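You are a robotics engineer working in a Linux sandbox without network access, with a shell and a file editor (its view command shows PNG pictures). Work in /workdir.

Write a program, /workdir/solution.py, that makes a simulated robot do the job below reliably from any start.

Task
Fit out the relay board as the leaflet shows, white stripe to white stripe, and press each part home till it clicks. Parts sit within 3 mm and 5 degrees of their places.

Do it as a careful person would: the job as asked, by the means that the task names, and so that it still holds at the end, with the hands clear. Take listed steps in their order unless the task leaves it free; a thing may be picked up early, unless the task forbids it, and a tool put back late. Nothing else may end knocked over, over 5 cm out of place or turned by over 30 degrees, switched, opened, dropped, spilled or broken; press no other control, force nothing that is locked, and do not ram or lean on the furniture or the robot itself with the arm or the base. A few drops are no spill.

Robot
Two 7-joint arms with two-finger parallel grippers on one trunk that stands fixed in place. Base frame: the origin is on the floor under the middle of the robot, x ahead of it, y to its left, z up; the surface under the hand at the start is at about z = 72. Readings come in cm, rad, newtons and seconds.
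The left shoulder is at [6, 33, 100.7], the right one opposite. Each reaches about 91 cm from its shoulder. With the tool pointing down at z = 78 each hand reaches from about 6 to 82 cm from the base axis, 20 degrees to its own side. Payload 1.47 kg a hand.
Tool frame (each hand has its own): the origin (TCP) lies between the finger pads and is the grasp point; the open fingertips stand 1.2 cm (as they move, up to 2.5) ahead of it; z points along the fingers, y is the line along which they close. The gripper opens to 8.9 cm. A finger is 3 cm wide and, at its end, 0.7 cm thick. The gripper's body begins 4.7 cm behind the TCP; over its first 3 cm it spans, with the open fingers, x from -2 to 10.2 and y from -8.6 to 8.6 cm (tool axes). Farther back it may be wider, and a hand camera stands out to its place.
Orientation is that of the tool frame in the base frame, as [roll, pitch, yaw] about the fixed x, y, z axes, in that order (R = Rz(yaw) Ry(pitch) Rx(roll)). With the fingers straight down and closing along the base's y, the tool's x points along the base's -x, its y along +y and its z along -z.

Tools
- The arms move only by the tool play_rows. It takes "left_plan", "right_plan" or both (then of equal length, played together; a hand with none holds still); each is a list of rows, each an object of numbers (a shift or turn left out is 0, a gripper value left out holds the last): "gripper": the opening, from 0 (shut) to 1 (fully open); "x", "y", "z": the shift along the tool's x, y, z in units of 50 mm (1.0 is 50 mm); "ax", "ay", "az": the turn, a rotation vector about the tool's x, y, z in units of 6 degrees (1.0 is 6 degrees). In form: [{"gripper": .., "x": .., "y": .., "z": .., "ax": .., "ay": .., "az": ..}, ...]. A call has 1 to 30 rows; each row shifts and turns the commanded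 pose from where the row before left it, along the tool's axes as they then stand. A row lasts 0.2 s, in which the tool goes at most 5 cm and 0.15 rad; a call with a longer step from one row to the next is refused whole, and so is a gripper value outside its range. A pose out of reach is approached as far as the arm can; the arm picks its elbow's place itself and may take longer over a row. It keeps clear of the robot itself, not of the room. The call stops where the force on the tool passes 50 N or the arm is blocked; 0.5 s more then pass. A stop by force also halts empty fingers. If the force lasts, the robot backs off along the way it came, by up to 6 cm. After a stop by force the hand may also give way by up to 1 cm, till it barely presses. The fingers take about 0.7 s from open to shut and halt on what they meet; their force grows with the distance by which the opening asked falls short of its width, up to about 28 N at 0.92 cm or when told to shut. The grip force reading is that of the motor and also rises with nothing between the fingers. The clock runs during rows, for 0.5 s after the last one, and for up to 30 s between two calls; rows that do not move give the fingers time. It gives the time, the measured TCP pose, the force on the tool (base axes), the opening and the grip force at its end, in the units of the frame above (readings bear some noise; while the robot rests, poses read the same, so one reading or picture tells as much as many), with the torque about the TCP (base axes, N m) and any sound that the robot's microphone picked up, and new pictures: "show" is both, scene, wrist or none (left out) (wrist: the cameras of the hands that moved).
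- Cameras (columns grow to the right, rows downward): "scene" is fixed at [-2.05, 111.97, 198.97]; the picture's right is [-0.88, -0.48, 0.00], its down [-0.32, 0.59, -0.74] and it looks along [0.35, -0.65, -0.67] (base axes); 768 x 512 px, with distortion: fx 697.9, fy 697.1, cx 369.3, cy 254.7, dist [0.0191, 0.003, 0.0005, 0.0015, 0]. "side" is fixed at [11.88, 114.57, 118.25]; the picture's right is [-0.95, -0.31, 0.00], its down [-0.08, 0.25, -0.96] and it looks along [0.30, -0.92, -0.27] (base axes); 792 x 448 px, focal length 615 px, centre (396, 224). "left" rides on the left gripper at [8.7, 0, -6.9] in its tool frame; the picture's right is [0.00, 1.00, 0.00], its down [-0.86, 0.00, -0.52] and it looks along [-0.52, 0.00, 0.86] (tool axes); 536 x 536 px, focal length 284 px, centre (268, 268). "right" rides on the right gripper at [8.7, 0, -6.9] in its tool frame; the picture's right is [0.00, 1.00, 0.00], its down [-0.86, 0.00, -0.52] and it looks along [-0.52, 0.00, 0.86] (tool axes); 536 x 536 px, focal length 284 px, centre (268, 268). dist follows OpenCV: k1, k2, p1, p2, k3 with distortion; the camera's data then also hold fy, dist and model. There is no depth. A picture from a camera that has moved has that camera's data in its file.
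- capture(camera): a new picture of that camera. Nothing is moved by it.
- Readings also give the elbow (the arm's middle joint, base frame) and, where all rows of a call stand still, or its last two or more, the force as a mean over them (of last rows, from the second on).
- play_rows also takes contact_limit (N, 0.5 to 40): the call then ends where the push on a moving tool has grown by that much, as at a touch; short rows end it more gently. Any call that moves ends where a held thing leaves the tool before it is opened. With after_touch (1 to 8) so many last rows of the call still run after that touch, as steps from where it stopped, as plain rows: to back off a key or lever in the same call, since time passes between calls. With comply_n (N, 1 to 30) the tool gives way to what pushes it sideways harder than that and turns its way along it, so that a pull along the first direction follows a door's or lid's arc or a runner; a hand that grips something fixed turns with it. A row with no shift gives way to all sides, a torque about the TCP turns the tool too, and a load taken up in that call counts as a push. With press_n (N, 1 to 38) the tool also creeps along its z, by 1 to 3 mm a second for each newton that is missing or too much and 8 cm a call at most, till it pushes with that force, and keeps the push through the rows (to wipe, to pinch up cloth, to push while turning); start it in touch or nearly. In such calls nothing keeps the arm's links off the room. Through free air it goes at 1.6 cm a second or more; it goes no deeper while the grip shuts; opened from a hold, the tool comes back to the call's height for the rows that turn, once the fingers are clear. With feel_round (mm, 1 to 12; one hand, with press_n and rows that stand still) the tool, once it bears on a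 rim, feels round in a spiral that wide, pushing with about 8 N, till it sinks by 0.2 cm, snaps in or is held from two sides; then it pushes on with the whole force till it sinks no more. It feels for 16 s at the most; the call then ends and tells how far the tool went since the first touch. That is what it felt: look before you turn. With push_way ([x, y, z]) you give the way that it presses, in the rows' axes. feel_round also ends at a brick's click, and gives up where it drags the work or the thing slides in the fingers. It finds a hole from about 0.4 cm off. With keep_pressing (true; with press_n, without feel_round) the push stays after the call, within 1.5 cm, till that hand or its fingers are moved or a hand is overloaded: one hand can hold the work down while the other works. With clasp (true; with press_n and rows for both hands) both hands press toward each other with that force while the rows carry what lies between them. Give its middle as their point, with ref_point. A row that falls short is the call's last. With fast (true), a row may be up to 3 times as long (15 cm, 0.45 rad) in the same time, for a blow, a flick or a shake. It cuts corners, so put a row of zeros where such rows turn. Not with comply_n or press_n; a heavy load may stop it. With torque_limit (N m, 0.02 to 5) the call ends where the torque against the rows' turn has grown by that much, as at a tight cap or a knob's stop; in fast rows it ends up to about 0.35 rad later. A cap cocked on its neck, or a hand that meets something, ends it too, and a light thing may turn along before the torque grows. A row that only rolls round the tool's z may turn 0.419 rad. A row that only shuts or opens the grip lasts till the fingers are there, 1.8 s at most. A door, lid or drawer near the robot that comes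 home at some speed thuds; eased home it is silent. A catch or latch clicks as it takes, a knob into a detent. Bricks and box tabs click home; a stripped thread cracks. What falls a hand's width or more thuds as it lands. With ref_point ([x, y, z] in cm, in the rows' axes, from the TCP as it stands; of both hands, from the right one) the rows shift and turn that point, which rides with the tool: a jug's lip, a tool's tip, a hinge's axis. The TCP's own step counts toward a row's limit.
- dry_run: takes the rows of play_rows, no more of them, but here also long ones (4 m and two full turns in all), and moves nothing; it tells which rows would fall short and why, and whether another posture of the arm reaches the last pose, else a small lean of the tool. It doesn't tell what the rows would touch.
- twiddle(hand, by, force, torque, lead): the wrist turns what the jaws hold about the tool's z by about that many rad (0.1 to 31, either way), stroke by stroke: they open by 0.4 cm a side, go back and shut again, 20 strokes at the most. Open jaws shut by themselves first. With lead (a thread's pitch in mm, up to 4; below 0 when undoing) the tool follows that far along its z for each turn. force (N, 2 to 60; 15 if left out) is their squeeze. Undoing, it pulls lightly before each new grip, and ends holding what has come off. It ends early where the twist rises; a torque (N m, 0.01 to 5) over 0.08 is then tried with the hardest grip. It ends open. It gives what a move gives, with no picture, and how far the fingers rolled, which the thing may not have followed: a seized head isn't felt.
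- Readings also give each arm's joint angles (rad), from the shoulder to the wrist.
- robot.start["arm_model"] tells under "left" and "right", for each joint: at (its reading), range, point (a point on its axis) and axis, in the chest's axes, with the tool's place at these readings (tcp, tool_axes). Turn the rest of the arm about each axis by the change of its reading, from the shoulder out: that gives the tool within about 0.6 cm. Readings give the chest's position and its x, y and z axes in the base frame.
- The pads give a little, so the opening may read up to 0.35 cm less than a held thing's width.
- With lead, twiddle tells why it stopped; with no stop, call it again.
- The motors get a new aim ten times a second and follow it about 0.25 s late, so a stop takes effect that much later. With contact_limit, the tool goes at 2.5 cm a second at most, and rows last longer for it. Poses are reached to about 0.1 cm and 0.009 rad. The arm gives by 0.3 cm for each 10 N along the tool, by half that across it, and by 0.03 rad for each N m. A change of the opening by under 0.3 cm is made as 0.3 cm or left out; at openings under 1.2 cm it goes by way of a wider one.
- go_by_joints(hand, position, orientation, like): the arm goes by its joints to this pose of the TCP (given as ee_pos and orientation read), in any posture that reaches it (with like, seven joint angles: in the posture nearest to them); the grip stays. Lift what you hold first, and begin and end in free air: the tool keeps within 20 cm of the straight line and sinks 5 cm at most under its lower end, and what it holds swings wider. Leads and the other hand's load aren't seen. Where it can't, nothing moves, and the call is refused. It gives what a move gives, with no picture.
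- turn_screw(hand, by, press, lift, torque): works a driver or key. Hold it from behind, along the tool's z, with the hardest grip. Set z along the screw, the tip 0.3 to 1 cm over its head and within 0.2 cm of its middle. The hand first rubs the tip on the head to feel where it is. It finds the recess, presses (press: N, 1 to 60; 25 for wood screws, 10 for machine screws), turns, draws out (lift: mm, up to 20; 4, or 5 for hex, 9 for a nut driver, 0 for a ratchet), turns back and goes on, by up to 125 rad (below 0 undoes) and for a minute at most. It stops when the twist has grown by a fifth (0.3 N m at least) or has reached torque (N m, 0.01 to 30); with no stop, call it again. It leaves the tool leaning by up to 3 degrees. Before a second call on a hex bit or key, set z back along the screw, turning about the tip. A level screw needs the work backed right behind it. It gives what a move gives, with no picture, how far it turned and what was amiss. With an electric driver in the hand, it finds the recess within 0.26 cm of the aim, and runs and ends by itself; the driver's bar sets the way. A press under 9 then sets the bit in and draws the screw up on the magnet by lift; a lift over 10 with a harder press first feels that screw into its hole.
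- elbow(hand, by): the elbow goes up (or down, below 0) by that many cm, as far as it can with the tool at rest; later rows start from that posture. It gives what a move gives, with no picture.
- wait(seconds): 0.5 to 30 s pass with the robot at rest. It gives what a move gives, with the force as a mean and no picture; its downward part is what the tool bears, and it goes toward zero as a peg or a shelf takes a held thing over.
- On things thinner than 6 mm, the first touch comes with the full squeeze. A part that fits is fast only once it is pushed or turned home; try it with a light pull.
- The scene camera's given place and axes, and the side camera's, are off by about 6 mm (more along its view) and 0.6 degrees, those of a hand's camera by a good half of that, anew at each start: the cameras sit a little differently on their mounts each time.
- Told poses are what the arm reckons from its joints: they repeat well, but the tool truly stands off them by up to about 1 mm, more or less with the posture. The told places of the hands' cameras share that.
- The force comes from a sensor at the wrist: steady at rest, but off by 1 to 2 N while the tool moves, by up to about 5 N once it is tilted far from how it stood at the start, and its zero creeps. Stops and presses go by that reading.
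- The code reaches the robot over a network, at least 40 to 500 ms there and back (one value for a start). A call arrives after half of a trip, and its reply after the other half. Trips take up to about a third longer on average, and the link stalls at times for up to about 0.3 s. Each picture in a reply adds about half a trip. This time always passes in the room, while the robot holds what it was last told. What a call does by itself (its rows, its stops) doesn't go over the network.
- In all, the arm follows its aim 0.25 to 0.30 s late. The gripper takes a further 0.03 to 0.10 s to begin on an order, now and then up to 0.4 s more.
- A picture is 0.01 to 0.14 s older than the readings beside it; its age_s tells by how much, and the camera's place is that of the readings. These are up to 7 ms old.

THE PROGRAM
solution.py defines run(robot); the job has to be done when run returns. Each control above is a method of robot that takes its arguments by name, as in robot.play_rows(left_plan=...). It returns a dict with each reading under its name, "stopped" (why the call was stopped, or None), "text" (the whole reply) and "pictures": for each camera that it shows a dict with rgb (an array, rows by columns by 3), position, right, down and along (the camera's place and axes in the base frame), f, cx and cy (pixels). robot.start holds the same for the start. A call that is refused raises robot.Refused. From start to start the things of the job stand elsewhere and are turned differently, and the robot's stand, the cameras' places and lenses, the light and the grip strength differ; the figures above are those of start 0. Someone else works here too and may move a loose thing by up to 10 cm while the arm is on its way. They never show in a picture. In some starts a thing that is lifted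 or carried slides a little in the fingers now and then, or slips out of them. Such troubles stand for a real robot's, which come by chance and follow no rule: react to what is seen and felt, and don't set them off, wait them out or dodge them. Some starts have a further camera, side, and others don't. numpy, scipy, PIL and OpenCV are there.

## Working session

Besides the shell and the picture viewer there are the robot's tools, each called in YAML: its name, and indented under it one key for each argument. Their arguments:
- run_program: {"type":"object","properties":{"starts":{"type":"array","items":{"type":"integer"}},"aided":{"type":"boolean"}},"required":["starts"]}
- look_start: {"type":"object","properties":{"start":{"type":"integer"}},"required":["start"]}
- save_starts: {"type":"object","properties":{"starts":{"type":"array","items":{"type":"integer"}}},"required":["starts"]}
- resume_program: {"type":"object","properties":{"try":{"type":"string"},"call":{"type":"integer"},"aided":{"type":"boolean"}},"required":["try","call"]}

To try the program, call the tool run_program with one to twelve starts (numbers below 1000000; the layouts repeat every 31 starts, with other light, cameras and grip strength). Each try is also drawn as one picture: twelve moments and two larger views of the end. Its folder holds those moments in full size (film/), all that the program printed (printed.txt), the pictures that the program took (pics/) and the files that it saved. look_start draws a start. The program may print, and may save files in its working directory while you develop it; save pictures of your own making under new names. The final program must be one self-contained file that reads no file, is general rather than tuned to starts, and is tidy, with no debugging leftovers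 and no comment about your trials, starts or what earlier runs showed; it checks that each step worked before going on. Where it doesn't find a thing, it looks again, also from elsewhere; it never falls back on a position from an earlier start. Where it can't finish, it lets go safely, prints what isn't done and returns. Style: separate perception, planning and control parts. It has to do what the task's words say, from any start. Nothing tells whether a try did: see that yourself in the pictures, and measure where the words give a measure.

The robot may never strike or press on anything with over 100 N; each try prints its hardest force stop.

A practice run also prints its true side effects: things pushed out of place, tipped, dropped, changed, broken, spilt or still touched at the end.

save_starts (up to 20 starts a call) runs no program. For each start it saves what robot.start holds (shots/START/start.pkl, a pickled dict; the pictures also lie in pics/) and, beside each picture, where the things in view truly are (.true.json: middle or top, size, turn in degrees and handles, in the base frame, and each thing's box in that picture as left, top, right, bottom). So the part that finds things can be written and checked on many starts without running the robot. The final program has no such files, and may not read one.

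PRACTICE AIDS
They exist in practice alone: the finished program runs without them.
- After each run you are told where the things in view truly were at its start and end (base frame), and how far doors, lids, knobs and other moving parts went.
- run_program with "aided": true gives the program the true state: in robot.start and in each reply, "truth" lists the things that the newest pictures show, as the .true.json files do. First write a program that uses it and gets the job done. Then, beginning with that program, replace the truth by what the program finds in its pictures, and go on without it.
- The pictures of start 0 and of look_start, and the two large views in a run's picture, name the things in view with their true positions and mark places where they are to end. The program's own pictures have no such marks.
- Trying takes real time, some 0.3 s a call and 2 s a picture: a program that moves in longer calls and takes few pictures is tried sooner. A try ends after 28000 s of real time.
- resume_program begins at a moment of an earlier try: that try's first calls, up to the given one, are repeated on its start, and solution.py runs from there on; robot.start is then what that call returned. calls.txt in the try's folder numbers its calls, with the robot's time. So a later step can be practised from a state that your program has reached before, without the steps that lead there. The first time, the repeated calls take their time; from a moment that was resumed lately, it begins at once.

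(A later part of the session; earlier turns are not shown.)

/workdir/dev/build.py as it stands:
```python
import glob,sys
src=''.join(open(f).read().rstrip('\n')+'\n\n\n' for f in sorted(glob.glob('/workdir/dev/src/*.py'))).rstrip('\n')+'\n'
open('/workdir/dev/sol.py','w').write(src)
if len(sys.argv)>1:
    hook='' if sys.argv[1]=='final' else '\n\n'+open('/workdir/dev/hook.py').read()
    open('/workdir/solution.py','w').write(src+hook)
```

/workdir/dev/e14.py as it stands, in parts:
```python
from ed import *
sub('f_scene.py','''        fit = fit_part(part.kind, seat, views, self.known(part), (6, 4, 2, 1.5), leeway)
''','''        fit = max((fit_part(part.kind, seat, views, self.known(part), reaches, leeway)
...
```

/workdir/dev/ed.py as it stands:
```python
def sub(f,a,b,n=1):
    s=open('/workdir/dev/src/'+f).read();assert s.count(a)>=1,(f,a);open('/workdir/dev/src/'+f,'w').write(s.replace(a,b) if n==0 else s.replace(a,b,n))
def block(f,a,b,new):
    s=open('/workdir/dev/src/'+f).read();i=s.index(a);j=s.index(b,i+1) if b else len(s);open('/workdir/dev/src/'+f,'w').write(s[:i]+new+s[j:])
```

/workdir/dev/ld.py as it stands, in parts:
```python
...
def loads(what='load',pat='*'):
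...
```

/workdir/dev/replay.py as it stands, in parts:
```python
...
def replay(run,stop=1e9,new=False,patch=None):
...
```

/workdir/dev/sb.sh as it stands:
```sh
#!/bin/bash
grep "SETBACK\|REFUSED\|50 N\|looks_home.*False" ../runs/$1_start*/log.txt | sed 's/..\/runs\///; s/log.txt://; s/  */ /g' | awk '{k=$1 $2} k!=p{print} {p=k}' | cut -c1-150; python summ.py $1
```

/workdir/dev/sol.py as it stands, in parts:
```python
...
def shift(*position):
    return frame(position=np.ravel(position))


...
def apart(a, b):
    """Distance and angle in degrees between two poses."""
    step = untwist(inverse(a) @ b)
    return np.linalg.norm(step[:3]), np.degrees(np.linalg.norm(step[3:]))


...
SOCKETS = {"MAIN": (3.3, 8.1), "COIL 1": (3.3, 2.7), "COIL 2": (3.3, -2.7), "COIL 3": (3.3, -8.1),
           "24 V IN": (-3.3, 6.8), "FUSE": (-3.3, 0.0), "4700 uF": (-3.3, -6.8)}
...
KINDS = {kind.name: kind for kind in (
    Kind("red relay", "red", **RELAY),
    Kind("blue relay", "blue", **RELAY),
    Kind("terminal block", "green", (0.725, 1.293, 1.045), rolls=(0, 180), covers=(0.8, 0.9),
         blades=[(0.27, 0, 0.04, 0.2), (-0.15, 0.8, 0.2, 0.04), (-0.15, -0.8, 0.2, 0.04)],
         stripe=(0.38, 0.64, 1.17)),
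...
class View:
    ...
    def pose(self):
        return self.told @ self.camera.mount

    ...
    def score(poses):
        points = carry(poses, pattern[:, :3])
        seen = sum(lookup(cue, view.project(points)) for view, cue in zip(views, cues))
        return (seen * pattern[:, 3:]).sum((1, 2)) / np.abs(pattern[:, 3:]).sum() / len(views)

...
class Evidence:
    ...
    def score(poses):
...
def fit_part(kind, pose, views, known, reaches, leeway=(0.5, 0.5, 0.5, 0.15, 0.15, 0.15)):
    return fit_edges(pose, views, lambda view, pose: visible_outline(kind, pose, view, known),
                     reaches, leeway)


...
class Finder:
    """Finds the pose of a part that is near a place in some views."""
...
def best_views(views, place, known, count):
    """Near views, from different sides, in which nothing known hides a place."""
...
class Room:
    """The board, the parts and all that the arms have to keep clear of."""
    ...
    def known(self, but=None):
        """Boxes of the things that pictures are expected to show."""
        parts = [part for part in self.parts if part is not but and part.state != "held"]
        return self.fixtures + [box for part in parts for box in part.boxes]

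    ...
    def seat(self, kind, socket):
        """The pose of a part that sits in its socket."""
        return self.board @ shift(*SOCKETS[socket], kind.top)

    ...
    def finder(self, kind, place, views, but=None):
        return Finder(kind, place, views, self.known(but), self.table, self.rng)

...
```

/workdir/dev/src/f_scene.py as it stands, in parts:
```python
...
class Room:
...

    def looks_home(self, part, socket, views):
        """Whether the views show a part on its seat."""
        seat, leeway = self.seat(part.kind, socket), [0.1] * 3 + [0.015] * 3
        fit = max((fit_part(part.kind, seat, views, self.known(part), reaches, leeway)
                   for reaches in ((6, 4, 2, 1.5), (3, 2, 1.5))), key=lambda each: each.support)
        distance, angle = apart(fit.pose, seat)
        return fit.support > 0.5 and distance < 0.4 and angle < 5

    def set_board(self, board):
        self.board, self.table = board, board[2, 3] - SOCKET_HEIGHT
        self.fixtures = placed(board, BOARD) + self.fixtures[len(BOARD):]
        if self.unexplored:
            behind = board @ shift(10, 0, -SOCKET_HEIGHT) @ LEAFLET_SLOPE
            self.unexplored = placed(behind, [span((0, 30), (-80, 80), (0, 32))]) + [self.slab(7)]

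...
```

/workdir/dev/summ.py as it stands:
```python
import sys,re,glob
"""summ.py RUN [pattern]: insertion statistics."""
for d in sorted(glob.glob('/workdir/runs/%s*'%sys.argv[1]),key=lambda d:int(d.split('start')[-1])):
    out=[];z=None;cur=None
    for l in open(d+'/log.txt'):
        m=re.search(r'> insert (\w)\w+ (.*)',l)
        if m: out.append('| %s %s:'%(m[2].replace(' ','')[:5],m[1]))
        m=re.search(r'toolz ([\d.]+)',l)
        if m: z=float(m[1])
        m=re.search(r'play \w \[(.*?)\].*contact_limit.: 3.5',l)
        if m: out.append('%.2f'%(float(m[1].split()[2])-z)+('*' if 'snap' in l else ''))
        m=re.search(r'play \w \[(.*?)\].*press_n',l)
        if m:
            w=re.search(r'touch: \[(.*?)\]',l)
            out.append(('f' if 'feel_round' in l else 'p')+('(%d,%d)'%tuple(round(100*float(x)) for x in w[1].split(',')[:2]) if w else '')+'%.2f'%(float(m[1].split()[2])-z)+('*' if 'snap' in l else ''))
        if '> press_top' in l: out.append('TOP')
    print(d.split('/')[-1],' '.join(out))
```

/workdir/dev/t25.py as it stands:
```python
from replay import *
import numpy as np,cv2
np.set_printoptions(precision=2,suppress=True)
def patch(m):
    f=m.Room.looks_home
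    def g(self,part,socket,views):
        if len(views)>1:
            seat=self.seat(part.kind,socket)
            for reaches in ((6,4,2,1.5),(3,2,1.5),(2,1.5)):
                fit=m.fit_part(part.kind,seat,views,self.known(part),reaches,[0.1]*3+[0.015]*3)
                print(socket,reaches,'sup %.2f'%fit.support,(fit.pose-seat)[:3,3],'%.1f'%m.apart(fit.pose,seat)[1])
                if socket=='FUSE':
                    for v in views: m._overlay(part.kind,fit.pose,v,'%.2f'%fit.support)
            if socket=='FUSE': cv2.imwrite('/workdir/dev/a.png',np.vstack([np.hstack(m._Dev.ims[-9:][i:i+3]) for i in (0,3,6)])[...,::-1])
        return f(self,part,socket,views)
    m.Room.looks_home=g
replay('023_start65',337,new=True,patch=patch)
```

```bash
cd /workdir/dev; ./sb.sh 024; grep -n "looks_home.*False" -B12 ../runs/024_start3069/log.txt | sed 's/  */ /g' | cut -c1-170
```

```text
024_start1067/ 49 143.5 < SETBACK pick the red relay slipped out of the right hand
024_start1067/ 67 183.5 REFUSED go_by_joints it found no way there; nothing moved
024_start2068/229 531.1 < SETBACK pick the fingers missed the fuse
024_start2068/235 543.8 < SETBACK inspect the fuse isn't where it was
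024_start3069/246 564.7 < SETBACK pick the capacitor slipped out of the right hand
024_start3069/274 621.0 < SETBACK insert the capacitor slipped out of the left hand
024_start3069/327 740.7 looks_home 24 V IN False
024_start6072/178 444.2 < SETBACK pick the fingers missed the terminal block
024_start8074/ 41 110.2 < SETBACK inspect the red relay isn't where it was
024_start1067 | MAIN r: 0.74 f(4,-3)0.33 p-0.18* | COIL1 l: 0.76 f(-2,0)-0.01* | COIL2 r: 0.73 f(5,3)0.04* | COIL3 r: 0.82 f(7,1)0.04* | 24VIN l: 0.19 f(-17,2)0.03* | FUSE r: 0.83 f(3,2)-0.42* | 4700u r: 0.91 f(1,1)0.02*
024_start2068 | MAIN l: 0.83 f(0,-1)0.03* | COIL1 r: 0.66 f(4,-5)-0.09* | COIL2 r: 0.82 f(-2,-14)-0.02* | COIL3 r: 0.75 f(6,-3)-0.02* | 24VIN r: 0.12 f(-9,-10)-0.01* | FUSE r: 0.83 f(11,-1)-0.04* | 4700u l: 0.96 f(6,-8)0.04*
024_start3069 | MAIN l: 0.67 f(-28,9)-0.05* | COIL1 l: 0.71 f(-24,7)-0.09* | COIL2 r: 0.78 f(-3,-11)-0.01* | COIL3 r: 0.83 f(-21,-9)0.05* | 24VIN r: 0.17 f(-12,-1)0.01* | FUSE l: 0.90 f(1,5)-0.12* | 4700u l: | 4700u r: 1.01 f(0,1)-0.01* TOP p-0.33 p-0.33
024_start4070 | MAIN l: 0.76 f(-21,10)0.01* | COIL1 l: 0.72 f(-5,-8)-0.13* | COIL2 r: 1.18 f(3,1)0.14* | COIL3 r: 0.90 f(0,1)0.11* | 24VIN l: 0.99 f(2,2)-0.02* | FUSE r: 0.95 f(12,2)-0.07* | 4700u l: 0.90 f(2,-2)0.00*
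024_start5071 | MAIN l: 0.76 f(1,0)0.38 p-0.17* | COIL1 l: 0.80 f(-25,1)0.05* | COIL2 l: 0.89 f(2,-5)0.06* | COIL3 r: 0.79 f(-21,-16)0.06* | 24VIN r: 0.94 f(7,-2)0.05 p-0.14* | FUSE r: 0.95 f(13,0)-0.10* | 4700u l: 0.88 f(-1,-4)-0.02*
024_start6072 | MAIN l: 0.83 f(5,3)0.08* | COIL1 r: 0.95 f(4,6)0.19* | COIL2 l: 0.84 f(-2,-3)0.03* | COIL3 r: 0.91 f(2,-2)0.04* | 24VIN l: 0.18 f(-14,1)0.04* | FUSE r: 0.82 f(7,-1)-0.03* | 4700u r: 1.04 f(5,0)0.12*
024_start7073 | MAIN l: 0.68 f(1,0)-0.04* | COIL1 r: 0.71 f(-3,1)-0.10* | COIL2 r: 0.75 f(0,-3)-0.01* | COIL3 l: 0.86 f(-4,15)0.04* | 24VIN r: 0.09 f(-8,-12)-0.08* | FUSE l: 0.91 f(13,-3)0.01* | 4700u r: 0.93 f(3,2)0.07*
024_start8074 | MAIN l: 0.85 f(4,-2)0.05* | COIL1 r: 0.86 f(3,-3)0.08* | COIL2 l: 0.90 f(-20,13)0.12* | COIL3 r: 0.77 f(5,-3)0.07* | 24VIN l: 0.17 f(-2,6)0.15 p-0.02* | FUSE r: 0.89 f(10,-3)0.03* | 4700u r: 1.09 f(0,-1)0.08*
469-316 711.1 . go_b r [ 36. -33.02 98. ] F [-0. 0. -0.] w 4.06 dq 0.01 
470-317 712.6 . play l [36. 33. 97.98] F [-0. 0. -1.] w 8.89 
471-318 719.2 . go_b l [66.5 0.93 92.29] F [-0. 0. -1.] w 8.89 dq 0.03 
472-320 724.4 . go_b l [64.45 2.25 86.24] F [-0. 0. -1.] w 8.89 dq 0.01 
473-322 727.6 . go_b l [35.96 33.06 97.98] F [-0. 0. -0.] w 8.89 dq 0.03 
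474-323 729.0 . play r [ 36.04 -33. 98. ] F [-0. 0. 0.] w 8.89 
475-324 735.5 . go_b r [66.44 -5.04 92.33] F [-0. 0. -0.] w 8.89 dq 0.01 
476-326 740.7 . go_b r [64.42 -6.37 86.29] F [ 0. -0. -0.] w 8.89 dq 0.02 
477-327 740.7 looks_home MAIN True
478-327 740.7 looks_home COIL 1 True
479-327 740.7 looks_home COIL 2 True
480-327 740.7 looks_home COIL 3 True
481:327 740.7 looks_home 24 V IN False
```

```bash
cd /workdir/dev; sed -i "s/'FUSE'/sys.argv[3]/g; s/replay('023_start65',337/replay(sys.argv[1],int(sys.argv[2])/" t25.py; python t25.py 024_start3069 328 '24 V IN'
```

```text
4700 uF: the capacitor slipped out of the right hand
4700 uF: the capacitor slipped out of the left hand
MAIN (6, 4, 2, 1.5) sup 0.57 [-0.    0.08 -0.1 ] 2.2
MAIN (3, 2, 1.5) sup 0.66 [ 0.04  0.08 -0.05] 1.6
MAIN (2, 1.5) sup 0.64 [ 0.03  0.04 -0.03] 1.8
COIL 1 (6, 4, 2, 1.5) sup 0.58 [ 0.02  0.04 -0.07] 2.2
COIL 1 (3, 2, 1.5) sup 0.66 [ 0.05  0.05 -0.05] 1.8
COIL 1 (2, 1.5) sup 0.63 [ 0.04  0.02 -0.03] 1.7
COIL 2 (6, 4, 2, 1.5) sup 0.56 [-0.03 -0.02 -0.12] 1.8
COIL 2 (3, 2, 1.5) sup 0.55 [-0.01 -0.02 -0.09] 1.6
COIL 2 (2, 1.5) sup 0.57 [-0.01 -0.03 -0.06] 1.8
COIL 3 (6, 4, 2, 1.5) sup 0.55 [-0.08 -0.01 -0.07] 2.0
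COIL 3 (3, 2, 1.5) sup 0.62 [ 0.03 -0.02 -0.09] 2.1
COIL 3 (2, 1.5) sup 0.61 [-0.02 -0.01 -0.05] 2.0
24 V IN (6, 4, 2, 1.5) sup 0.50 [ 0.05  0.08 -0.06] 0.4
24 V IN (3, 2, 1.5) sup 0.48 [ 0.04  0.07 -0.04] 0.5
24 V IN (2, 1.5) sup 0.53 [ 0.02 -0.03  0.  ] 0.4
24 V IN: the terminal block doesn't look home
FUSE (6, 4, 2, 1.5) sup 0.54 [-0.1   0.03 -0.13] 0.4
FUSE (3, 2, 1.5) sup 0.57 [ 0.03  0.02 -0.07] 0.5
FUSE (2, 1.5) sup 0.57 [ 0.02  0.01 -0.04] 0.8
4700 uF (6, 4, 2, 1.5) sup 0.68 [ 0.04 -0.03 -0.08] 0.8
4700 uF (3, 2, 1.5) sup 0.67 [ 0.03 -0.02 -0.05] 0.9
4700 uF (2, 1.5) sup 0.67 [ 0.03 -0.01 -0.04] 0.9
```

View /workdir/dev/a.png

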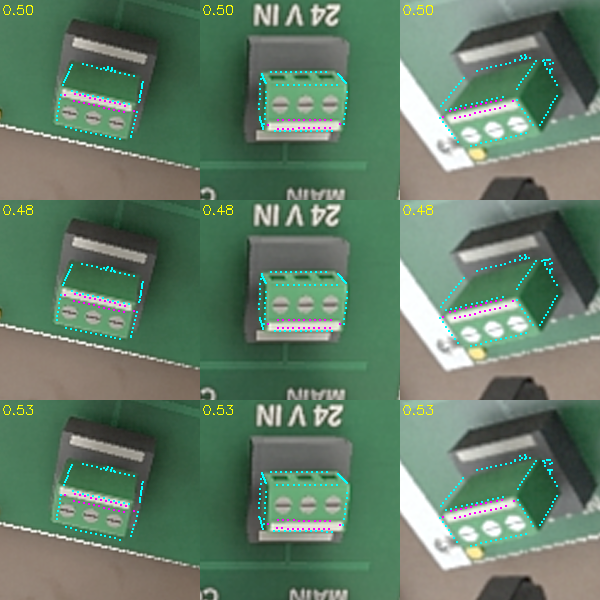

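```bash
cd /workdir/dev; cat > t26.py <<'EOF'
from replay import *
import numpy as np
np.set_printoptions(precision=2,suppress=True,linewidth=200)
for run in sys.argv[1:]:
    def patch(m):
        f=m.Room.find_parts
        def g(self,views):
            out=[]
            for name,socket in m.LEAFLET_ORDER:
                k=m.KINDS[name];seat=self.seat(k,socket)
                ch=m.best_views(views,seat[:3,3],self.known(),3)
                out.append([max(m.fit_part(k,seat,vs,self.known(),r,[0.1]*3+[0.015]*3).support for r in ((6,4,2,1.5),(3,2,1.5))) for vs in (ch,ch[:1])])
            print(run,np.array(out).T.ravel());raise Stop
        m.Room.find_parts=g
    replay(run,100,new=True,patch=patch)
EOF
python t26.py 024_start3069 024_start1067 024_start2068 024_start4070 & python t26.py 024_start5071 024_start6072 024_start7073 024_start8074; wait
```

```text
024_start5071 [0.32 0.34 0.37 0.3  0.22 0.38 0.21 0.62 0.38 0.39 0.38 0.32 0.32 0.16]
024_start6072 [0.29 0.32 0.39 0.27 0.22 0.36 0.18 0.57 0.31 0.44 0.63 0.21 0.29 0.17]
024_start7073 [0.32 0.33 0.2  0.31 0.23 0.32 0.17 0.59 0.47 0.46 0.57 0.24 0.27 0.14]
024_start8074 [0.24 0.25 0.29 0.33 0.29 0.21 0.15 0.43 0.32 0.41 0.62 0.22 0.26 0.12]
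024_start3069 [0.29 0.28 0.29 0.31 0.27 0.34 0.17 0.49 0.35 0.46 0.6  0.29 0.31 0.15]
024_start1067 [0.32 0.33 0.25 0.3  0.25 0.31 0.15 0.58 0.43 0.48 0.57 0.27 0.26 0.16]
024_start2068 [0.33 0.26 0.37 0.35 0.23 0.23 0.18 0.55 0.39 0.46 0.59 0.24 0.27 0.14]
024_start4070 [0.38 0.34 0.37 0.38 0.26 0.35 0.16 0.55 0.42 0.33 0.36 0.24 0.3  0.12]
```

```bash
cd /workdir/dev; cat > t26.py <<'EOF'
from replay import *
import numpy as np
np.set_printoptions(precision=1,suppress=True,linewidth=200)
for run in sys.argv[1:]:
    def patch(m):
        f=m.Room.find_parts
        def g(self,views):
            out=[]
            for name,socket in m.LEAFLET_ORDER:
                k=m.KINDS[name];seat=self.seat(k,socket)
                ch=m.best_views(views,seat[:3,3],self.known(),3)
                out.append([self.finder(k,seat[:3,3],vs).score(seat[None])[0] for vs in (ch,ch[:1])])
            print(run,np.array(out).T.ravel());raise Stop
        m.Room.find_parts=g
    replay(run,100,new=True,patch=patch)
EOF
cat > t27.py <<'EOF'
from ld import *
import collections
rng=np.random.default_rng(0);S=collections.defaultdict(list)
for L in loads('home'):
    k=L['kind'];seat=L['board']@m.shift(*m.SOCKETS[L['socket']],k.top)
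    f=max((m.fit_part(k,seat,L['views'],L['known'],r,[.1]*3+[.015]*3) for r in ((6,4,2,1.5),(3,2,1.5))),key=lambda f:f.support)
    S[k.name,len(L['views'])].append((f.support,m.Finder(k,seat[:3,3],L['views'],L['known'],L['board'][2,3]-m.SOCKET_HEIGHT,rng).score(f.pose[None])[0]))
for k,v in S.items(): print(k,len(v),np.percentile(v,[0,10,50],axis=0).T.round(2).ravel())
EOF
python t26.py 024_start3069 024_start1067 024_start2068 024_start4070 & python t27.py; wait
```

```text
('red relay', 1) 27 [0.68 0.73 0.82 3.37 3.75 4.38]
('blue relay', 1) 79 [0.5  0.74 0.84 1.96 3.35 4.55]
('terminal block', 1) 27 [0.64 0.67 0.75 1.5  1.58 1.68]
('fuse', 1) 26 [0.67 0.74 0.81 2.2  2.53 2.76]
('capacitor', 1) 27 [ 0.7   0.72  0.79 -2.04 -1.72 -1.43]
024_start3069 [-9.61 -9.39 -9.45 -9.55 -4.33 -5.71 -0.25 -8.41 -8.74 -9.07 -8.24 -4.89 -6.16 -0.04]
024_start1067 [-9.48 -9.43 -9.39 -9.48 -3.93 -5.65 -1.23 -8.07 -8.99 -8.87 -8.19 -4.39 -6.1  -0.26]
024_start2068 [-9.41 -9.62 -9.33 -9.48 -4.25 -6.   -0.59 -8.11 -8.74 -8.81 -8.21 -4.22 -6.08 -0.58]
024_start4070 [-9.51 -9.41 -9.41 -9.53 -4.16 -5.7  -0.37 -8.24 -8.98 -8.82 -8.16 -4.58 -6.14 -0.15]
```

```bash
cd /workdir/dev; cat > e15.py <<'EOF'
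from ed import *
block('f_scene.py','''    def looks_home(''','''    def set_board''','''    def looks_home(self, part, socket, views):
        """Whether the views show a part on its seat, by its outline and by its paint."""
        kind, leeway = part.kind, [0.1] * 3 + [0.015] * 3
        seat = self.seat(kind, socket)
        fit = max((fit_part(kind, seat, views, self.known(part), reaches, leeway)
                   for reaches in ((6, 4, 2, 1.5), (3, 2, 1.5))), key=lambda each: each.support)
        painted, = self.finder(kind, seat[:3, 3], views, part).score(fit.pose[None]) > 0
        distance, angle = apart(fit.pose, seat)
        return (painted or kind.paint == "grey") and fit.support > 0.4 and distance < 0.4 and angle < 5

''')
sub('f_scene.py','''        return (painted or kind.paint == "grey") and fit.support > 0.4 and distance < 0.4 and angle < 5
''','''        in_place = fit.support > 0.4 and distance < 0.4 and angle < 5
        return in_place and (painted or kind.paint == "grey")
''')
EOF
python e15.py; python build.py dev
cat > t28.py <<'EOF'
from replay import *
import numpy as np
np.set_printoptions(precision=1,suppress=True,linewidth=200)
for run in sys.argv[1:]:
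    out=[]
    def patch(m):
        f=m.Room.looks_home
        def g(self,part,socket,views):
            r=f(self,part,socket,views);seat=self.seat(part.kind,socket)
            out.append('%.1f%s'%(self.finder(part.kind,seat[:3,3],views,part).score(seat[None])[0],'' if r else '!'));return r
        m.Room.looks_home=g
    replay(run,1000,new=True,patch=patch);print(run,*out)
EOF
timeout 560 python t28.py 024_start3069 024_start1067 023_start65 | grep start & timeout 560 python t28.py 024_start2068 024_start4070 024_start7073 | grep start; wait
```

```text
024_start2068 4.0 4.0 4.4 3.4 1.5 3.0 -0.4 3.1 4.5 4.0 3.1 2.1 4.0 0.5
024_start4070 4.2 5.2 4.2 2.9 2.0 5.3 -0.2 2.7 3.9 3.7 3.2 2.4 4.6 -0.4
024_start7073 3.3 4.1 4.5 2.9 2.0 2.6 -1.1 2.7 3.6 3.6 2.7 2.2 4.7 -0.2
024_start3069 4.8 6.3 4.3 3.4 1.9 2.9 -1.1 3.2 3.3 4.0 2.4 2.3 4.7 -0.4
024_start1067 3.8 5.0 4.3 3.4 1.7 4.6 -1.0 1.1 4.2 4.1 3.2 2.4 4.0 0.2
023_start65 4.5 4.9 3.8 1.9 2.1 2.8 -0.0 0.1 3.9 3.8 3.0 2.3 4.2 0.5
```

```bash
cd /workdir/dev; cat > e16.py <<'EOF'
from ed import *
sub('f_scene.py','.score(fit.pose[None]) > 0\n','.score(fit.pose[None]) > -1.5\n')
EOF
python e16.py; python build.py dev; python -c "import sol"; awk 'length>100' sol.py | wc -l
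```

```text
0
```

run_program:
  starts: [3105,3106,3107,3108,3110,3111,3112,3114]
  aided: true

```text
start 3105: the program ran to its end; ended at 665 s after 318 calls; force stops 0; side effects: none; picture: runs/025_start3105/film.png
truly, at the start (base frame, cm): red relay middle [75.0, -20.5, 73.4], turned -175.0 degrees; blue relay middle [74.5, 24.1, 73.4], turned 59.0 degrees; blue relay middle [50.9, 10.7, 73.4], turned -117.0 degrees; blue relay middle [51.4, -31.7, 73.4], turned 113.0 degrees; terminal block middle [51.0, 4.4, 72.7], turned 160.0 degrees; yellow fuse middle [52.0, -10.9, 72.5], turned 45.0 degrees; large capacitor middle [41.1, -14.2, 73.5], turned 84.0 degrees; right parts holder middle [63.0, -24.5, 72.8], turned -90.0 degrees; left parts holder middle [63.0, 20.5, 72.8], turned -90.0 degrees; new coil middle [61.5, 42.5, 74.5], turned -65.0 degrees
truly, at the end (base frame, cm): red relay middle [69.4, 6.1, 75.5], turned -90.0 degrees; blue relay middle [69.5, 0.6, 75.6], turned -90.0 degrees; blue relay middle [69.5, -10.1, 75.5], turned -90.0 degrees; blue relay middle [69.5, -4.7, 75.5], turned -90.0 degrees; terminal block middle [62.9, 4.8, 75.2], turned -90.0 degrees; yellow fuse middle [62.9, -2.0, 75.2], turned 90.0 degrees; large capacitor middle [62.9, -8.8, 76.1], turned -90.0 degrees; new coil middle [61.5, 42.5, 74.5], turned -65.0 degrees; right parts holder middle [63.0, -24.5, 72.8], turned -90.0 degrees; left parts holder middle [63.0, 20.5, 72.8], turned -90.0 degrees
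COIL 1: the blue relay slipped out of the right hand
COIL 1: the fingers missed the blue relay
COIL 2: the blue relay isn't where it was
All parts are pressed home.

start 3106: the program ran to its end; ended at 687 s after 302 calls; force stops 0; side effects: none; picture: runs/025_start3106/film.png
truly, at the start (base frame, cm): red relay middle [71.0, -21.9, 73.4], turned 19.0 degrees; blue relay middle [71.8, 13.1, 73.4], turned 121.0 degrees; blue relay middle [42.4, 4.2, 73.4], turned 9.0 degrees; blue relay middle [42.2, -15.6, 73.4], turned -74.0 degrees; terminal block middle [48.6, -0.8, 72.7], turned -26.0 degrees; yellow fuse middle [40.6, 20.2, 72.5], turned 126.0 degrees; large capacitor middle [56.9, -25.8, 73.9], turned -78.0 degrees; left parts holder middle [58.0, 10.5, 72.8], turned -90.0 degrees; new coil middle [56.5, 32.5, 74.5], turned -65.0 degrees; right parts holder middle [58.0, -34.5, 72.8], turned -90.0 degrees; leaflet middle [88.0, -11.0, 85.3], turned -90.0 degrees
truly, at the end (base frame, cm): red relay middle [64.5, -3.9, 75.5], turned -90.0 degrees; blue relay middle [64.5, -9.2, 75.5], turned -90.0 degrees; blue relay middle [64.5, -14.6, 75.5], turned -90.0 degrees; blue relay middle [64.5, -20.1, 75.5], turned -90.0 degrees; terminal block middle [57.9, -5.2, 75.2], turned -90.0 degrees; yellow fuse middle [57.9, -11.9, 75.2], turned -90.0 degrees; large capacitor middle [57.9, -18.8, 76.1], turned -91.0 degrees; new coil middle [56.5, 32.5, 74.5], turned -65.0 degrees; right parts holder middle [58.0, -34.5, 72.8], turned -90.0 degrees; left parts holder middle [58.0, 10.5, 72.8], turned -90.0 degrees
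COIL 1: the blue relay has moved
All parts are pressed home.

start 3107: the program ran to its end; ended at 849 s after 366 calls; force stops 0; side effects: none; picture: runs/025_start3107/film.png
truly, at the start (base frame, cm): red relay middle [48.8, -20.0, 73.4], turned 23.0 degrees; blue relay middle [49.8, 15.3, 73.4], turned -132.0 degrees; blue relay middle [52.4, -10.1, 73.7], turned -180.0 degrees; blue relay middle [60.4, -30.3, 73.9], turned -90.0 degrees; terminal block middle [69.0, 15.7, 72.7], turned 118.0 degrees; yellow fuse middle [53.5, -3.6, 72.9], turned -72.0 degrees; large capacitor middle [43.2, -22.2, 73.5], turned -82.0 degrees; left parts holder middle [58.0, 5.5, 72.8], turned -90.0 degrees; new coil middle [56.5, 27.5, 74.5], turned -65.0 degrees; right parts holder middle [58.0, -39.5, 72.8], turned -90.0 degrees; leaflet middle [82.9, -13.6, 85.3], turned -86.0 degrees
truly, at the end (base frame, cm): red relay middle [64.6, -8.9, 75.5], turned -90.0 degrees; blue relay middle [64.5, -19.7, 75.5], turned -90.0 degrees; blue relay middle [64.5, -14.2, 75.5], turned -90.0 degrees; blue relay middle [64.5, -25.1, 75.5], turned -90.0 degrees; terminal block middle [57.9, -10.2, 75.2], turned -90.0 degrees; yellow fuse middle [57.9, -16.9, 75.2], turned -90.0 degrees; large capacitor middle [57.9, -23.8, 76.1], turned -90.0 degrees; star knob middle [56.2, 50.0, 80.3], turned -90.0 degrees; new coil middle [56.5, 27.5, 74.5], turned -65.0 degrees; right parts holder middle [58.0, -39.5, 72.8], turned -90.0 degrees; coil clamp middle [61.5, 50.0, 79.9], turned -90.0 degrees; burnt coil middle [61.5, 50.0, 76.1], turned -90.0 degrees; star knob middle [66.8, 50.0, 80.3], turned -90.0 degrees; left parts holder middle [58.0, 5.5,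 72.8], turned -90.0 degrees
COIL 3: the blue relay slipped out of the right hand
COIL 3: the blue relay slipped out of the right hand
All parts are pressed home.

start 3108: the program ran to its end; ended at 670 s after 325 calls; force stops 0; side effects: none; picture: runs/025_start3108/film.png
truly, at the start (base frame, cm): red relay middle [63.1, -45.7, 73.4], turned 179.0 degrees; blue relay middle [56.1, 28.8, 73.4], turned 79.0 degrees; blue relay middle [41.5, 22.1, 73.4], turned 6.0 degrees; blue relay middle [68.8, -29.0, 73.4], turned 98.0 degrees; terminal block middle [45.5, 6.7, 72.7], turned 104.0 degrees; yellow fuse middle [73.2, 18.7, 72.5], turned 18.0 degrees; large capacitor middle [42.5, -9.0, 73.5], turned -179.0 degrees; right parts holder middle [58.0, -29.5, 72.8], turned -90.0 degrees; left parts holder middle [58.0, 15.5, 72.8], turned -90.0 degrees
truly, at the end (base frame, cm): red relay middle [64.5, 1.1, 75.5], turned -90.0 degrees; blue relay middle [64.5, -9.7, 75.5], turned -90.0 degrees; blue relay middle [64.5, -15.1, 75.5], turned -90.0 degrees; blue relay middle [64.5, -4.2, 75.5], turned -90.0 degrees; terminal block middle [57.9, -0.2, 75.2], turned -90.0 degrees; yellow fuse middle [57.9, -7.0, 75.2], turned 90.0 degrees; large capacitor middle [57.9, -13.8, 76.1], turned -90.0 degrees; new coil middle [56.5, 37.5, 74.5], turned -65.0 degrees; right parts holder middle [58.0, -29.5, 72.8], turned -90.0 degrees; left parts holder middle [58.0, 15.5, 72.8], turned -90.0 degrees
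COIL 2: the blue relay slipped out of the left hand
All parts are pressed home.

start 3110: the program ran to its end; ended at 713 s after 322 calls; force stops 0; side effects: none; picture: runs/025_start3110/film.png
truly, at the start (base frame, cm): red relay middle [67.9, -32.0, 73.4], turned -179.0 degrees; blue relay middle [53.0, 0.5, 73.8], turned -178.0 degrees; blue relay middle [67.4, 23.8, 73.4], turned 79.0 degrees; blue relay middle [47.1, -15.8, 73.4], turned 87.0 degrees; terminal block middle [58.9, 6.1, 73.3], turned 163.0 degrees; yellow fuse middle [52.5, -9.5, 72.9], turned -100.0 degrees; large capacitor middle [58.2, -21.6, 73.7], turned -139.0 degrees; left parts holder middle [58.0, 15.5, 72.8], turned -90.0 degrees; right parts holder middle [58.0, -29.5, 72.8], turned -90.0 degrees; new coil middle [56.5, 37.5, 74.5], turned -65.0 degrees
truly, at the end (base frame, cm): red relay middle [64.5, 1.1, 75.5], turned -90.0 degrees; blue relay middle [64.5, -15.0, 75.5], turned -90.0 degrees; blue relay middle [64.5, -9.7, 75.5], turned -90.0 degrees; blue relay middle [64.5, -4.3, 75.5], turned -90.0 degrees; terminal block middle [57.9, -0.2, 75.2], turned -90.0 degrees; yellow fuse middle [57.9, -6.9, 75.2], turned 90.0 degrees; large capacitor middle [57.9, -13.8, 76.1], turned -90.0 degrees; new coil middle [56.5, 37.5, 74.5], turned -65.0 degrees; right parts holder middle [58.0, -29.5, 72.8], turned -90.0 degrees; left parts holder middle [58.0, 15.5, 72.8], turned -90.0 degrees
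FUSE: the fuse slipped out of the left hand
All parts are pressed home.

start 3111: the program ran to its end; ended at 550 s after 274 calls; force stops 0; side effects: none; picture: runs/025_start3111/film.png
truly, at the start (base frame, cm): red relay middle [50.9, -12.6, 73.4], turned -42.0 degrees; blue relay middle [39.3, 25.1, 73.4], turned 45.0 degrees; blue relay middle [46.6, -3.7, 73.4], turned 73.0 degrees; blue relay middle [47.2, -23.1, 73.4], turned 155.0 degrees; terminal block middle [47.9, 9.4, 72.7], turned 134.0 degrees; yellow fuse middle [40.8, 1.4, 72.5], turned -93.0 degrees; large capacitor middle [61.4, -40.0, 73.5], turned 88.0 degrees; right parts holder middle [58.0, -24.5, 72.8], turned -90.0 degrees; left parts holder middle [58.0, 20.5, 72.8], turned -90.0 degrees; new coil middle [56.5, 42.5, 74.5], turned -65.0 degrees
truly, at the end (base frame, cm): red relay middle [64.5, 6.1, 75.5], turned -90.0 degrees; blue relay middle [64.5, -10.0, 75.5], turned -90.0 degrees; blue relay middle [64.5, 0.7, 75.5], turned -90.0 degrees; blue relay middle [64.5, -4.7, 75.5], turned -90.0 degrees; terminal block middle [57.9, 4.8, 75.2], turned -90.0 degrees; yellow fuse middle [57.9, -2.0, 75.2], turned -90.0 degrees; large capacitor middle [57.9, -8.8, 76.1], turned -89.0 degrees; new coil middle [56.5, 42.5, 74.5], turned -65.0 degrees; right parts holder middle [58.0, -24.5, 72.8], turned -90.0 degrees; left parts holder middle [58.0, 20.5, 72.8], turned -90.0 degrees
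All parts are pressed home.

start 3112: the program ran to its end; ended at 654 s after 300 calls; force stops 0; side effects: none; picture: runs/025_start3112/film.png
truly, at the start (base frame, cm): red relay middle [68.9, -15.2, 73.8], turned -69.0 degrees; blue relay middle [42.7, 19.9, 73.4], turned -91.0 degrees; blue relay middle [43.8, 6.1, 73.4], turned -114.0 degrees; blue relay middle [56.4, 2.6, 73.4], turned 75.0 degrees; terminal block middle [50.3, 19.1, 72.7], turned -9.0 degrees; yellow fuse middle [51.0, 13.3, 72.5], turned -32.0 degrees; large capacitor middle [50.1, -6.8, 73.5], turned 94.0 degrees; left parts holder middle [63.0, 20.5, 72.8], turned -90.0 degrees; right parts holder middle [63.0, -24.5, 72.8], turned -90.0 degrees; new coil middle [61.5, 42.5, 74.5], turned -65.0 degrees
truly, at the end (base frame, cm): red relay middle [69.6, 6.1, 75.5], turned -90.0 degrees; blue relay middle [69.5, -10.1, 75.5], turned -90.0 degrees; blue relay middle [69.5, 0.7, 75.5], turned -90.0 degrees; blue relay middle [69.5, -4.7, 75.5], turned -90.0 degrees; terminal block middle [62.9, 4.8, 75.2], turned -90.0 degrees; yellow fuse middle [62.9, -2.0, 75.2], turned 90.0 degrees; large capacitor middle [62.9, -8.8, 76.1], turned -89.0 degrees; new coil middle [61.5, 42.5, 74.5], turned -65.0 degrees; right parts holder middle [63.0, -24.5, 72.8], turned -90.0 degrees; left parts holder middle [63.0, 20.5, 72.8], turned -90.0 degrees; star knob middle [61.2, 65.0, 80.3], turned -90.0 degrees
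24 V IN: the terminal block slipped out of the left hand
All parts are pressed home.

start 3114: the program ran to its end; ended at 597 s after 292 calls; force stops 0; side effects: none; picture: runs/025_start3114/film.png
truly, at the start (base frame, cm): red relay middle [72.3, -37.0, 73.4], turned 171.0 degrees; blue relay middle [45.9, 25.9, 73.4], turned -124.0 degrees; blue relay middle [70.8, 9.6, 73.4], turned -72.0 degrees; blue relay middle [73.6, -29.8, 73.4], turned -164.0 degrees; terminal block middle [43.3, 9.4, 72.7], turned 104.0 degrees; yellow fuse middle [59.9, 26.1, 72.5], turned -2.0 degrees; large capacitor middle [41.8, -12.8, 73.5], turned -173.0 degrees; left parts holder middle [58.0, 15.5, 72.8], turned -90.0 degrees; right parts holder middle [58.0, -29.5, 72.8], turned -90.0 degrees; new coil middle [56.5, 37.5, 74.5], turned -65.0 degrees
truly, at the end (base frame, cm): red relay middle [64.6, 1.1, 75.5], turned -91.0 degrees; blue relay middle [64.5, -9.8, 75.6], turned -90.0 degrees; blue relay middle [64.5, -15.1, 75.5], turned -90.0 degrees; blue relay middle [64.5, -4.3, 75.5], turned -90.0 degrees; terminal block middle [57.9, -0.2, 75.2], turned -90.0 degrees; yellow fuse middle [57.9, -7.0, 75.2], turned -90.0 degrees; large capacitor middle [57.9, -13.8, 76.1], turned -90.0 degrees; new coil middle [56.5, 37.5, 74.5], turned -65.0 degrees; right parts holder middle [58.0, -29.5, 72.8], turned -90.0 degrees; left parts holder middle [58.0, 15.5, 72.8], turned -90.0 degrees; star knob middle [56.2, 60.0, 80.3], turned -90.0 degrees; coil clamp middle [61.5, 60.0, 79.9], turned -90.0 degrees; star knob middle [66.8, 60.0, 80.3], turned -90.0 degrees
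COIL 1: the fingers missed the blue relay
COIL 3: the blue relay isn't where it was
All parts are pressed home.
```

```bash
cd /workdir/dev; ./sb.sh 025 | cut -c1-230; for r in 3105 3107 3108 3110 3112; do echo == $r; grep -m2 -B4 "SETBACK \(pick\|insert\|present\|pass_on\) .*slipped" ../runs/025_start$r/log.txt | sed 's/  */ /g' | cut -c1-150; done
```

```text
025_start3105/ 79 174.1 < SETBACK pick the blue relay slipped out of the right hand
025_start3105/ 90 194.4 < SETBACK pick the fingers missed the blue relay
025_start3105/130 277.0 < SETBACK inspect the blue relay isn't where it was
025_start3106/ 75 181.7 < SETBACK pick the blue relay has moved
025_start3106/231 540.6 REFUSED go_by_joints it found no way there; nothing moved
025_start3106/232 543.4 REFUSED go_by_joints it found no way there; nothing moved
025_start3107/148 360.9 < SETBACK pick the blue relay slipped out of the right hand
025_start3107/197 472.1 < SETBACK insert the blue relay slipped out of the right hand
025_start3108/113 237.4 REFUSED go_by_joints it found no way there; nothing moved
025_start3108/115 242.5 < SETBACK present the blue relay slipped out of the left hand
025_start3110/224 495.8 < SETBACK present the fuse slipped out of the left hand
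025_start3112/184 406.9 < SETBACK present the terminal block slipped out of the left hand
025_start3114/ 77 171.0 < SETBACK pick the fingers missed the blue relay
025_start3114/150 309.5 < SETBACK inspect the blue relay isn't where it was
025_start3105 | MAIN l: 0.77 f(-24,6)0.07* | COIL1 r: 0.77 f(-12,-25)0.03* | COIL2 l: 1.03 f(-6,5)-0.11* | COIL3 r: 0.75 f(-2,-14)-0.05* | 24VIN r: 0.14 f(-9,-12)0.02* | FUSE l: 1.10 f(13,9)0.05* | 4700u r: 1.01 f(2,3)0.05*
025_start3106 | MAIN l: 0.79 f(-31,4)-0.01* | COIL1 r: 0.91 f(1,-2)0.02* | COIL2 r: 0.76 f(3,-2)0.00* | COIL3 r: 0.77 f(1,6)-0.02* | 24VIN r: 0.09 f(-8,-12)-0.04* | FUSE r: 0.93 f(4,-3)0.07* | 4700u l: 0.98 f(3,-7)0.04*
025_start3107 | MAIN r: 0.79 f(3,2)-0.06* | COIL1 r: 0.79 f(4,-3)0.05* | COIL2 r: 0.79 f(-3,-5)0.37 p-0.03* | COIL3 r: | COIL3 r: 0.90 f(2,0)0.06* | 24VIN r: 0.19 f(-12,-6)0.03* | FUSE r: 0.92 f(5,2)0.05* | 4700u r: 0.93 f(2,2)0.0
025_start3108 | MAIN l: 0.80 f(-24,2)0.07* | COIL1 l: 1.05 f(3,-2)0.08* | COIL2 r: 0.90 f(7,8)0.10* | COIL3 r: 0.88 f(2,1)0.12* | 24VIN l: 0.16 f(-15,7)0.01* | FUSE r: 0.97 f(13,5)0.09* | 4700u r: 0.95 f(5,3)0.07*
025_start3110 | MAIN l: 0.60 f(-1,-4)-0.11* | COIL1 r: 0.72 f(-17,-16)-0.02* | COIL2 r: 0.68 f(0,-1)-0.13* | COIL3 r: 0.75 f(5,-5)-0.03* | 24VIN r: 0.12 f(-7,-9)-0.06* | FUSE r: 1.06 f(-3,-2)-0.02* | 4700u r: 0.88 f(1,2)0.04*
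025_start3111 | MAIN l: 0.85 f(3,2)0.08* | COIL1 l: 1.55 f(-5,34)0.43* | COIL2 l: 0.85 f(-4,-3)0.06* | COIL3 r: 0.76 f(0,5)0.08* | 24VIN r: 0.16 f(-7,-12)-0.01* | FUSE r: 0.89 f(5,-2)0.03* | 4700u l: 0.97 f(1,-1)0.04*
025_start3112 | MAIN l: 0.73 f(1,1)-0.02* | COIL1 l: 0.82 f(-1,0)0.05* | COIL2 r: 0.78 f(3,3)0.02* | COIL3 r: 0.80 f(-1,8)0.01* | 24VIN r: 1.07 f(-12,7)0.27* | FUSE l: 0.92 f(5,4)-0.11* | 4700u r: 1.11 f(7,9)0.06*
025_start3114 | MAIN l: 0.73 f(4,0)0.02* | COIL1 l: 0.89 f(3,-1)0.11* | COIL2 r: 0.83 f(-15,-17)0.10* | COIL3 r: 1.19 f(3,-2)0.10* | 24VIN l: 0.24 f(-14,6)0.12* | FUSE r: 0.91 f(3,8)0.04* | 4700u r: 0.95 f(2,1)0.02*
== 3105
 76 170.3 . play r [51.39 11.7 74.62] F [-1. 0. -1.] w 3.99 {'contact_limit': 6} 
 77 171.6 . play r [51.4 11.71 74.64] F [-1. 0. -0.] w 2.81 
 78 172.8 . play r [51.43 11.73 76.1 ] F [-0. 0. -1.] w 2.81 {'contact_limit': 12} 
 79 174.1 . play r [51.39 11.73 81.69] F [-0. 0. -0.] w 0.0 stopped in row 2 (right hand): the held thing left the tool; the commanded pose is now the
 79 174.1 < SETBACK pick the blue relay slipped out of the right hand
== 3107
145 356.4 . play r [ 60.36 -31.44 75.95] F [-0. 0. -0.] w 4.17 {'contact_limit': 6} 
146 358.1 . play r [ 60.35 -31.45 75.93] F [-0. 0. -0.] w 2.88 
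147 359.7 . play r [ 60.37 -31.46 77.49] F [-0. 0. -1.] w 2.88 {'contact_limit': 12} 
148 360.9 . play r [ 60.38 -31.42 83.02] F [-0. 0. -0.] w 0.0 stopped in row 2 (right hand): the held thing left the tool; the commanded pose is now t
148 360.9 < SETBACK pick the blue relay slipped out of the right hand
--
195 467.2 < pass_on right cpu 2.6
195 467.2 > insert right COIL 3
196 469.9 . go_b l [35.98 33.01 97.96] F [ 0. -1. -0.] w 3.93 dq 0.03 
197 472.1 . go_b r [48.61 -3.2 86.23] F [-0. 0. 1.] w 0.0 dq 1.77 stopped (right hand): the held thing left the tool; the commanded pose is now the me
197 472.1 < SETBACK insert the blue relay slipped out of the right hand
== 3108
113 237.4 > present left 
113 237.4 REFUSED go_by_joints it found no way there; nothing moved
114 240.8 . go_b l [40.62 9.81 86.64] F [0. 0. 0.] w 2.81 dq 0.03 
115 242.5 . go_b l [41.41 7.72 86.88] F [ 1. -0. 1.] w 0.0 dq 1.29 stopped (left hand): the held thing left the tool; the commanded pose is now the me
115 242.5 < SETBACK present the blue relay slipped out of the left hand
115 242.5 < SETBACK pass_on the blue relay slipped out of the left hand
== 3110
222 492.0 > pass_on left 
222 492.0 > present left 
223 493.8 . go_b l [48.81 -4.49 87.53] F [ 1. -0. 0.] w 2.92 dq 0.02 
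224 495.8 . go_b l [46.42 0.97 83.53] F [-0. 1. 1.] w 0.0 dq 1.43 stopped (left hand): the held thing left the tool; the commanded pose is now the mea
224 495.8 < SETBACK present the fuse slipped out of the left hand
224 495.8 < SETBACK pass_on the fuse slipped out of the left hand
== 3112
183 405.2 < pick Pick(left pass slant 3 spare 1.20) cpu 1.5
183 405.2 > pass_on left 
183 405.2 > present left 
184 406.9 . go_b l [48.59 16.36 81.1 ] F [-0. -2. 0.] w 0.0 dq 1.20 stopped (left hand): the held thing left the tool; the commanded pose is now the m
184 406.9 < SETBACK present the terminal block slipped out of the left hand
184 406.9 < SETBACK pass_on the terminal block slipped out of the left hand
```

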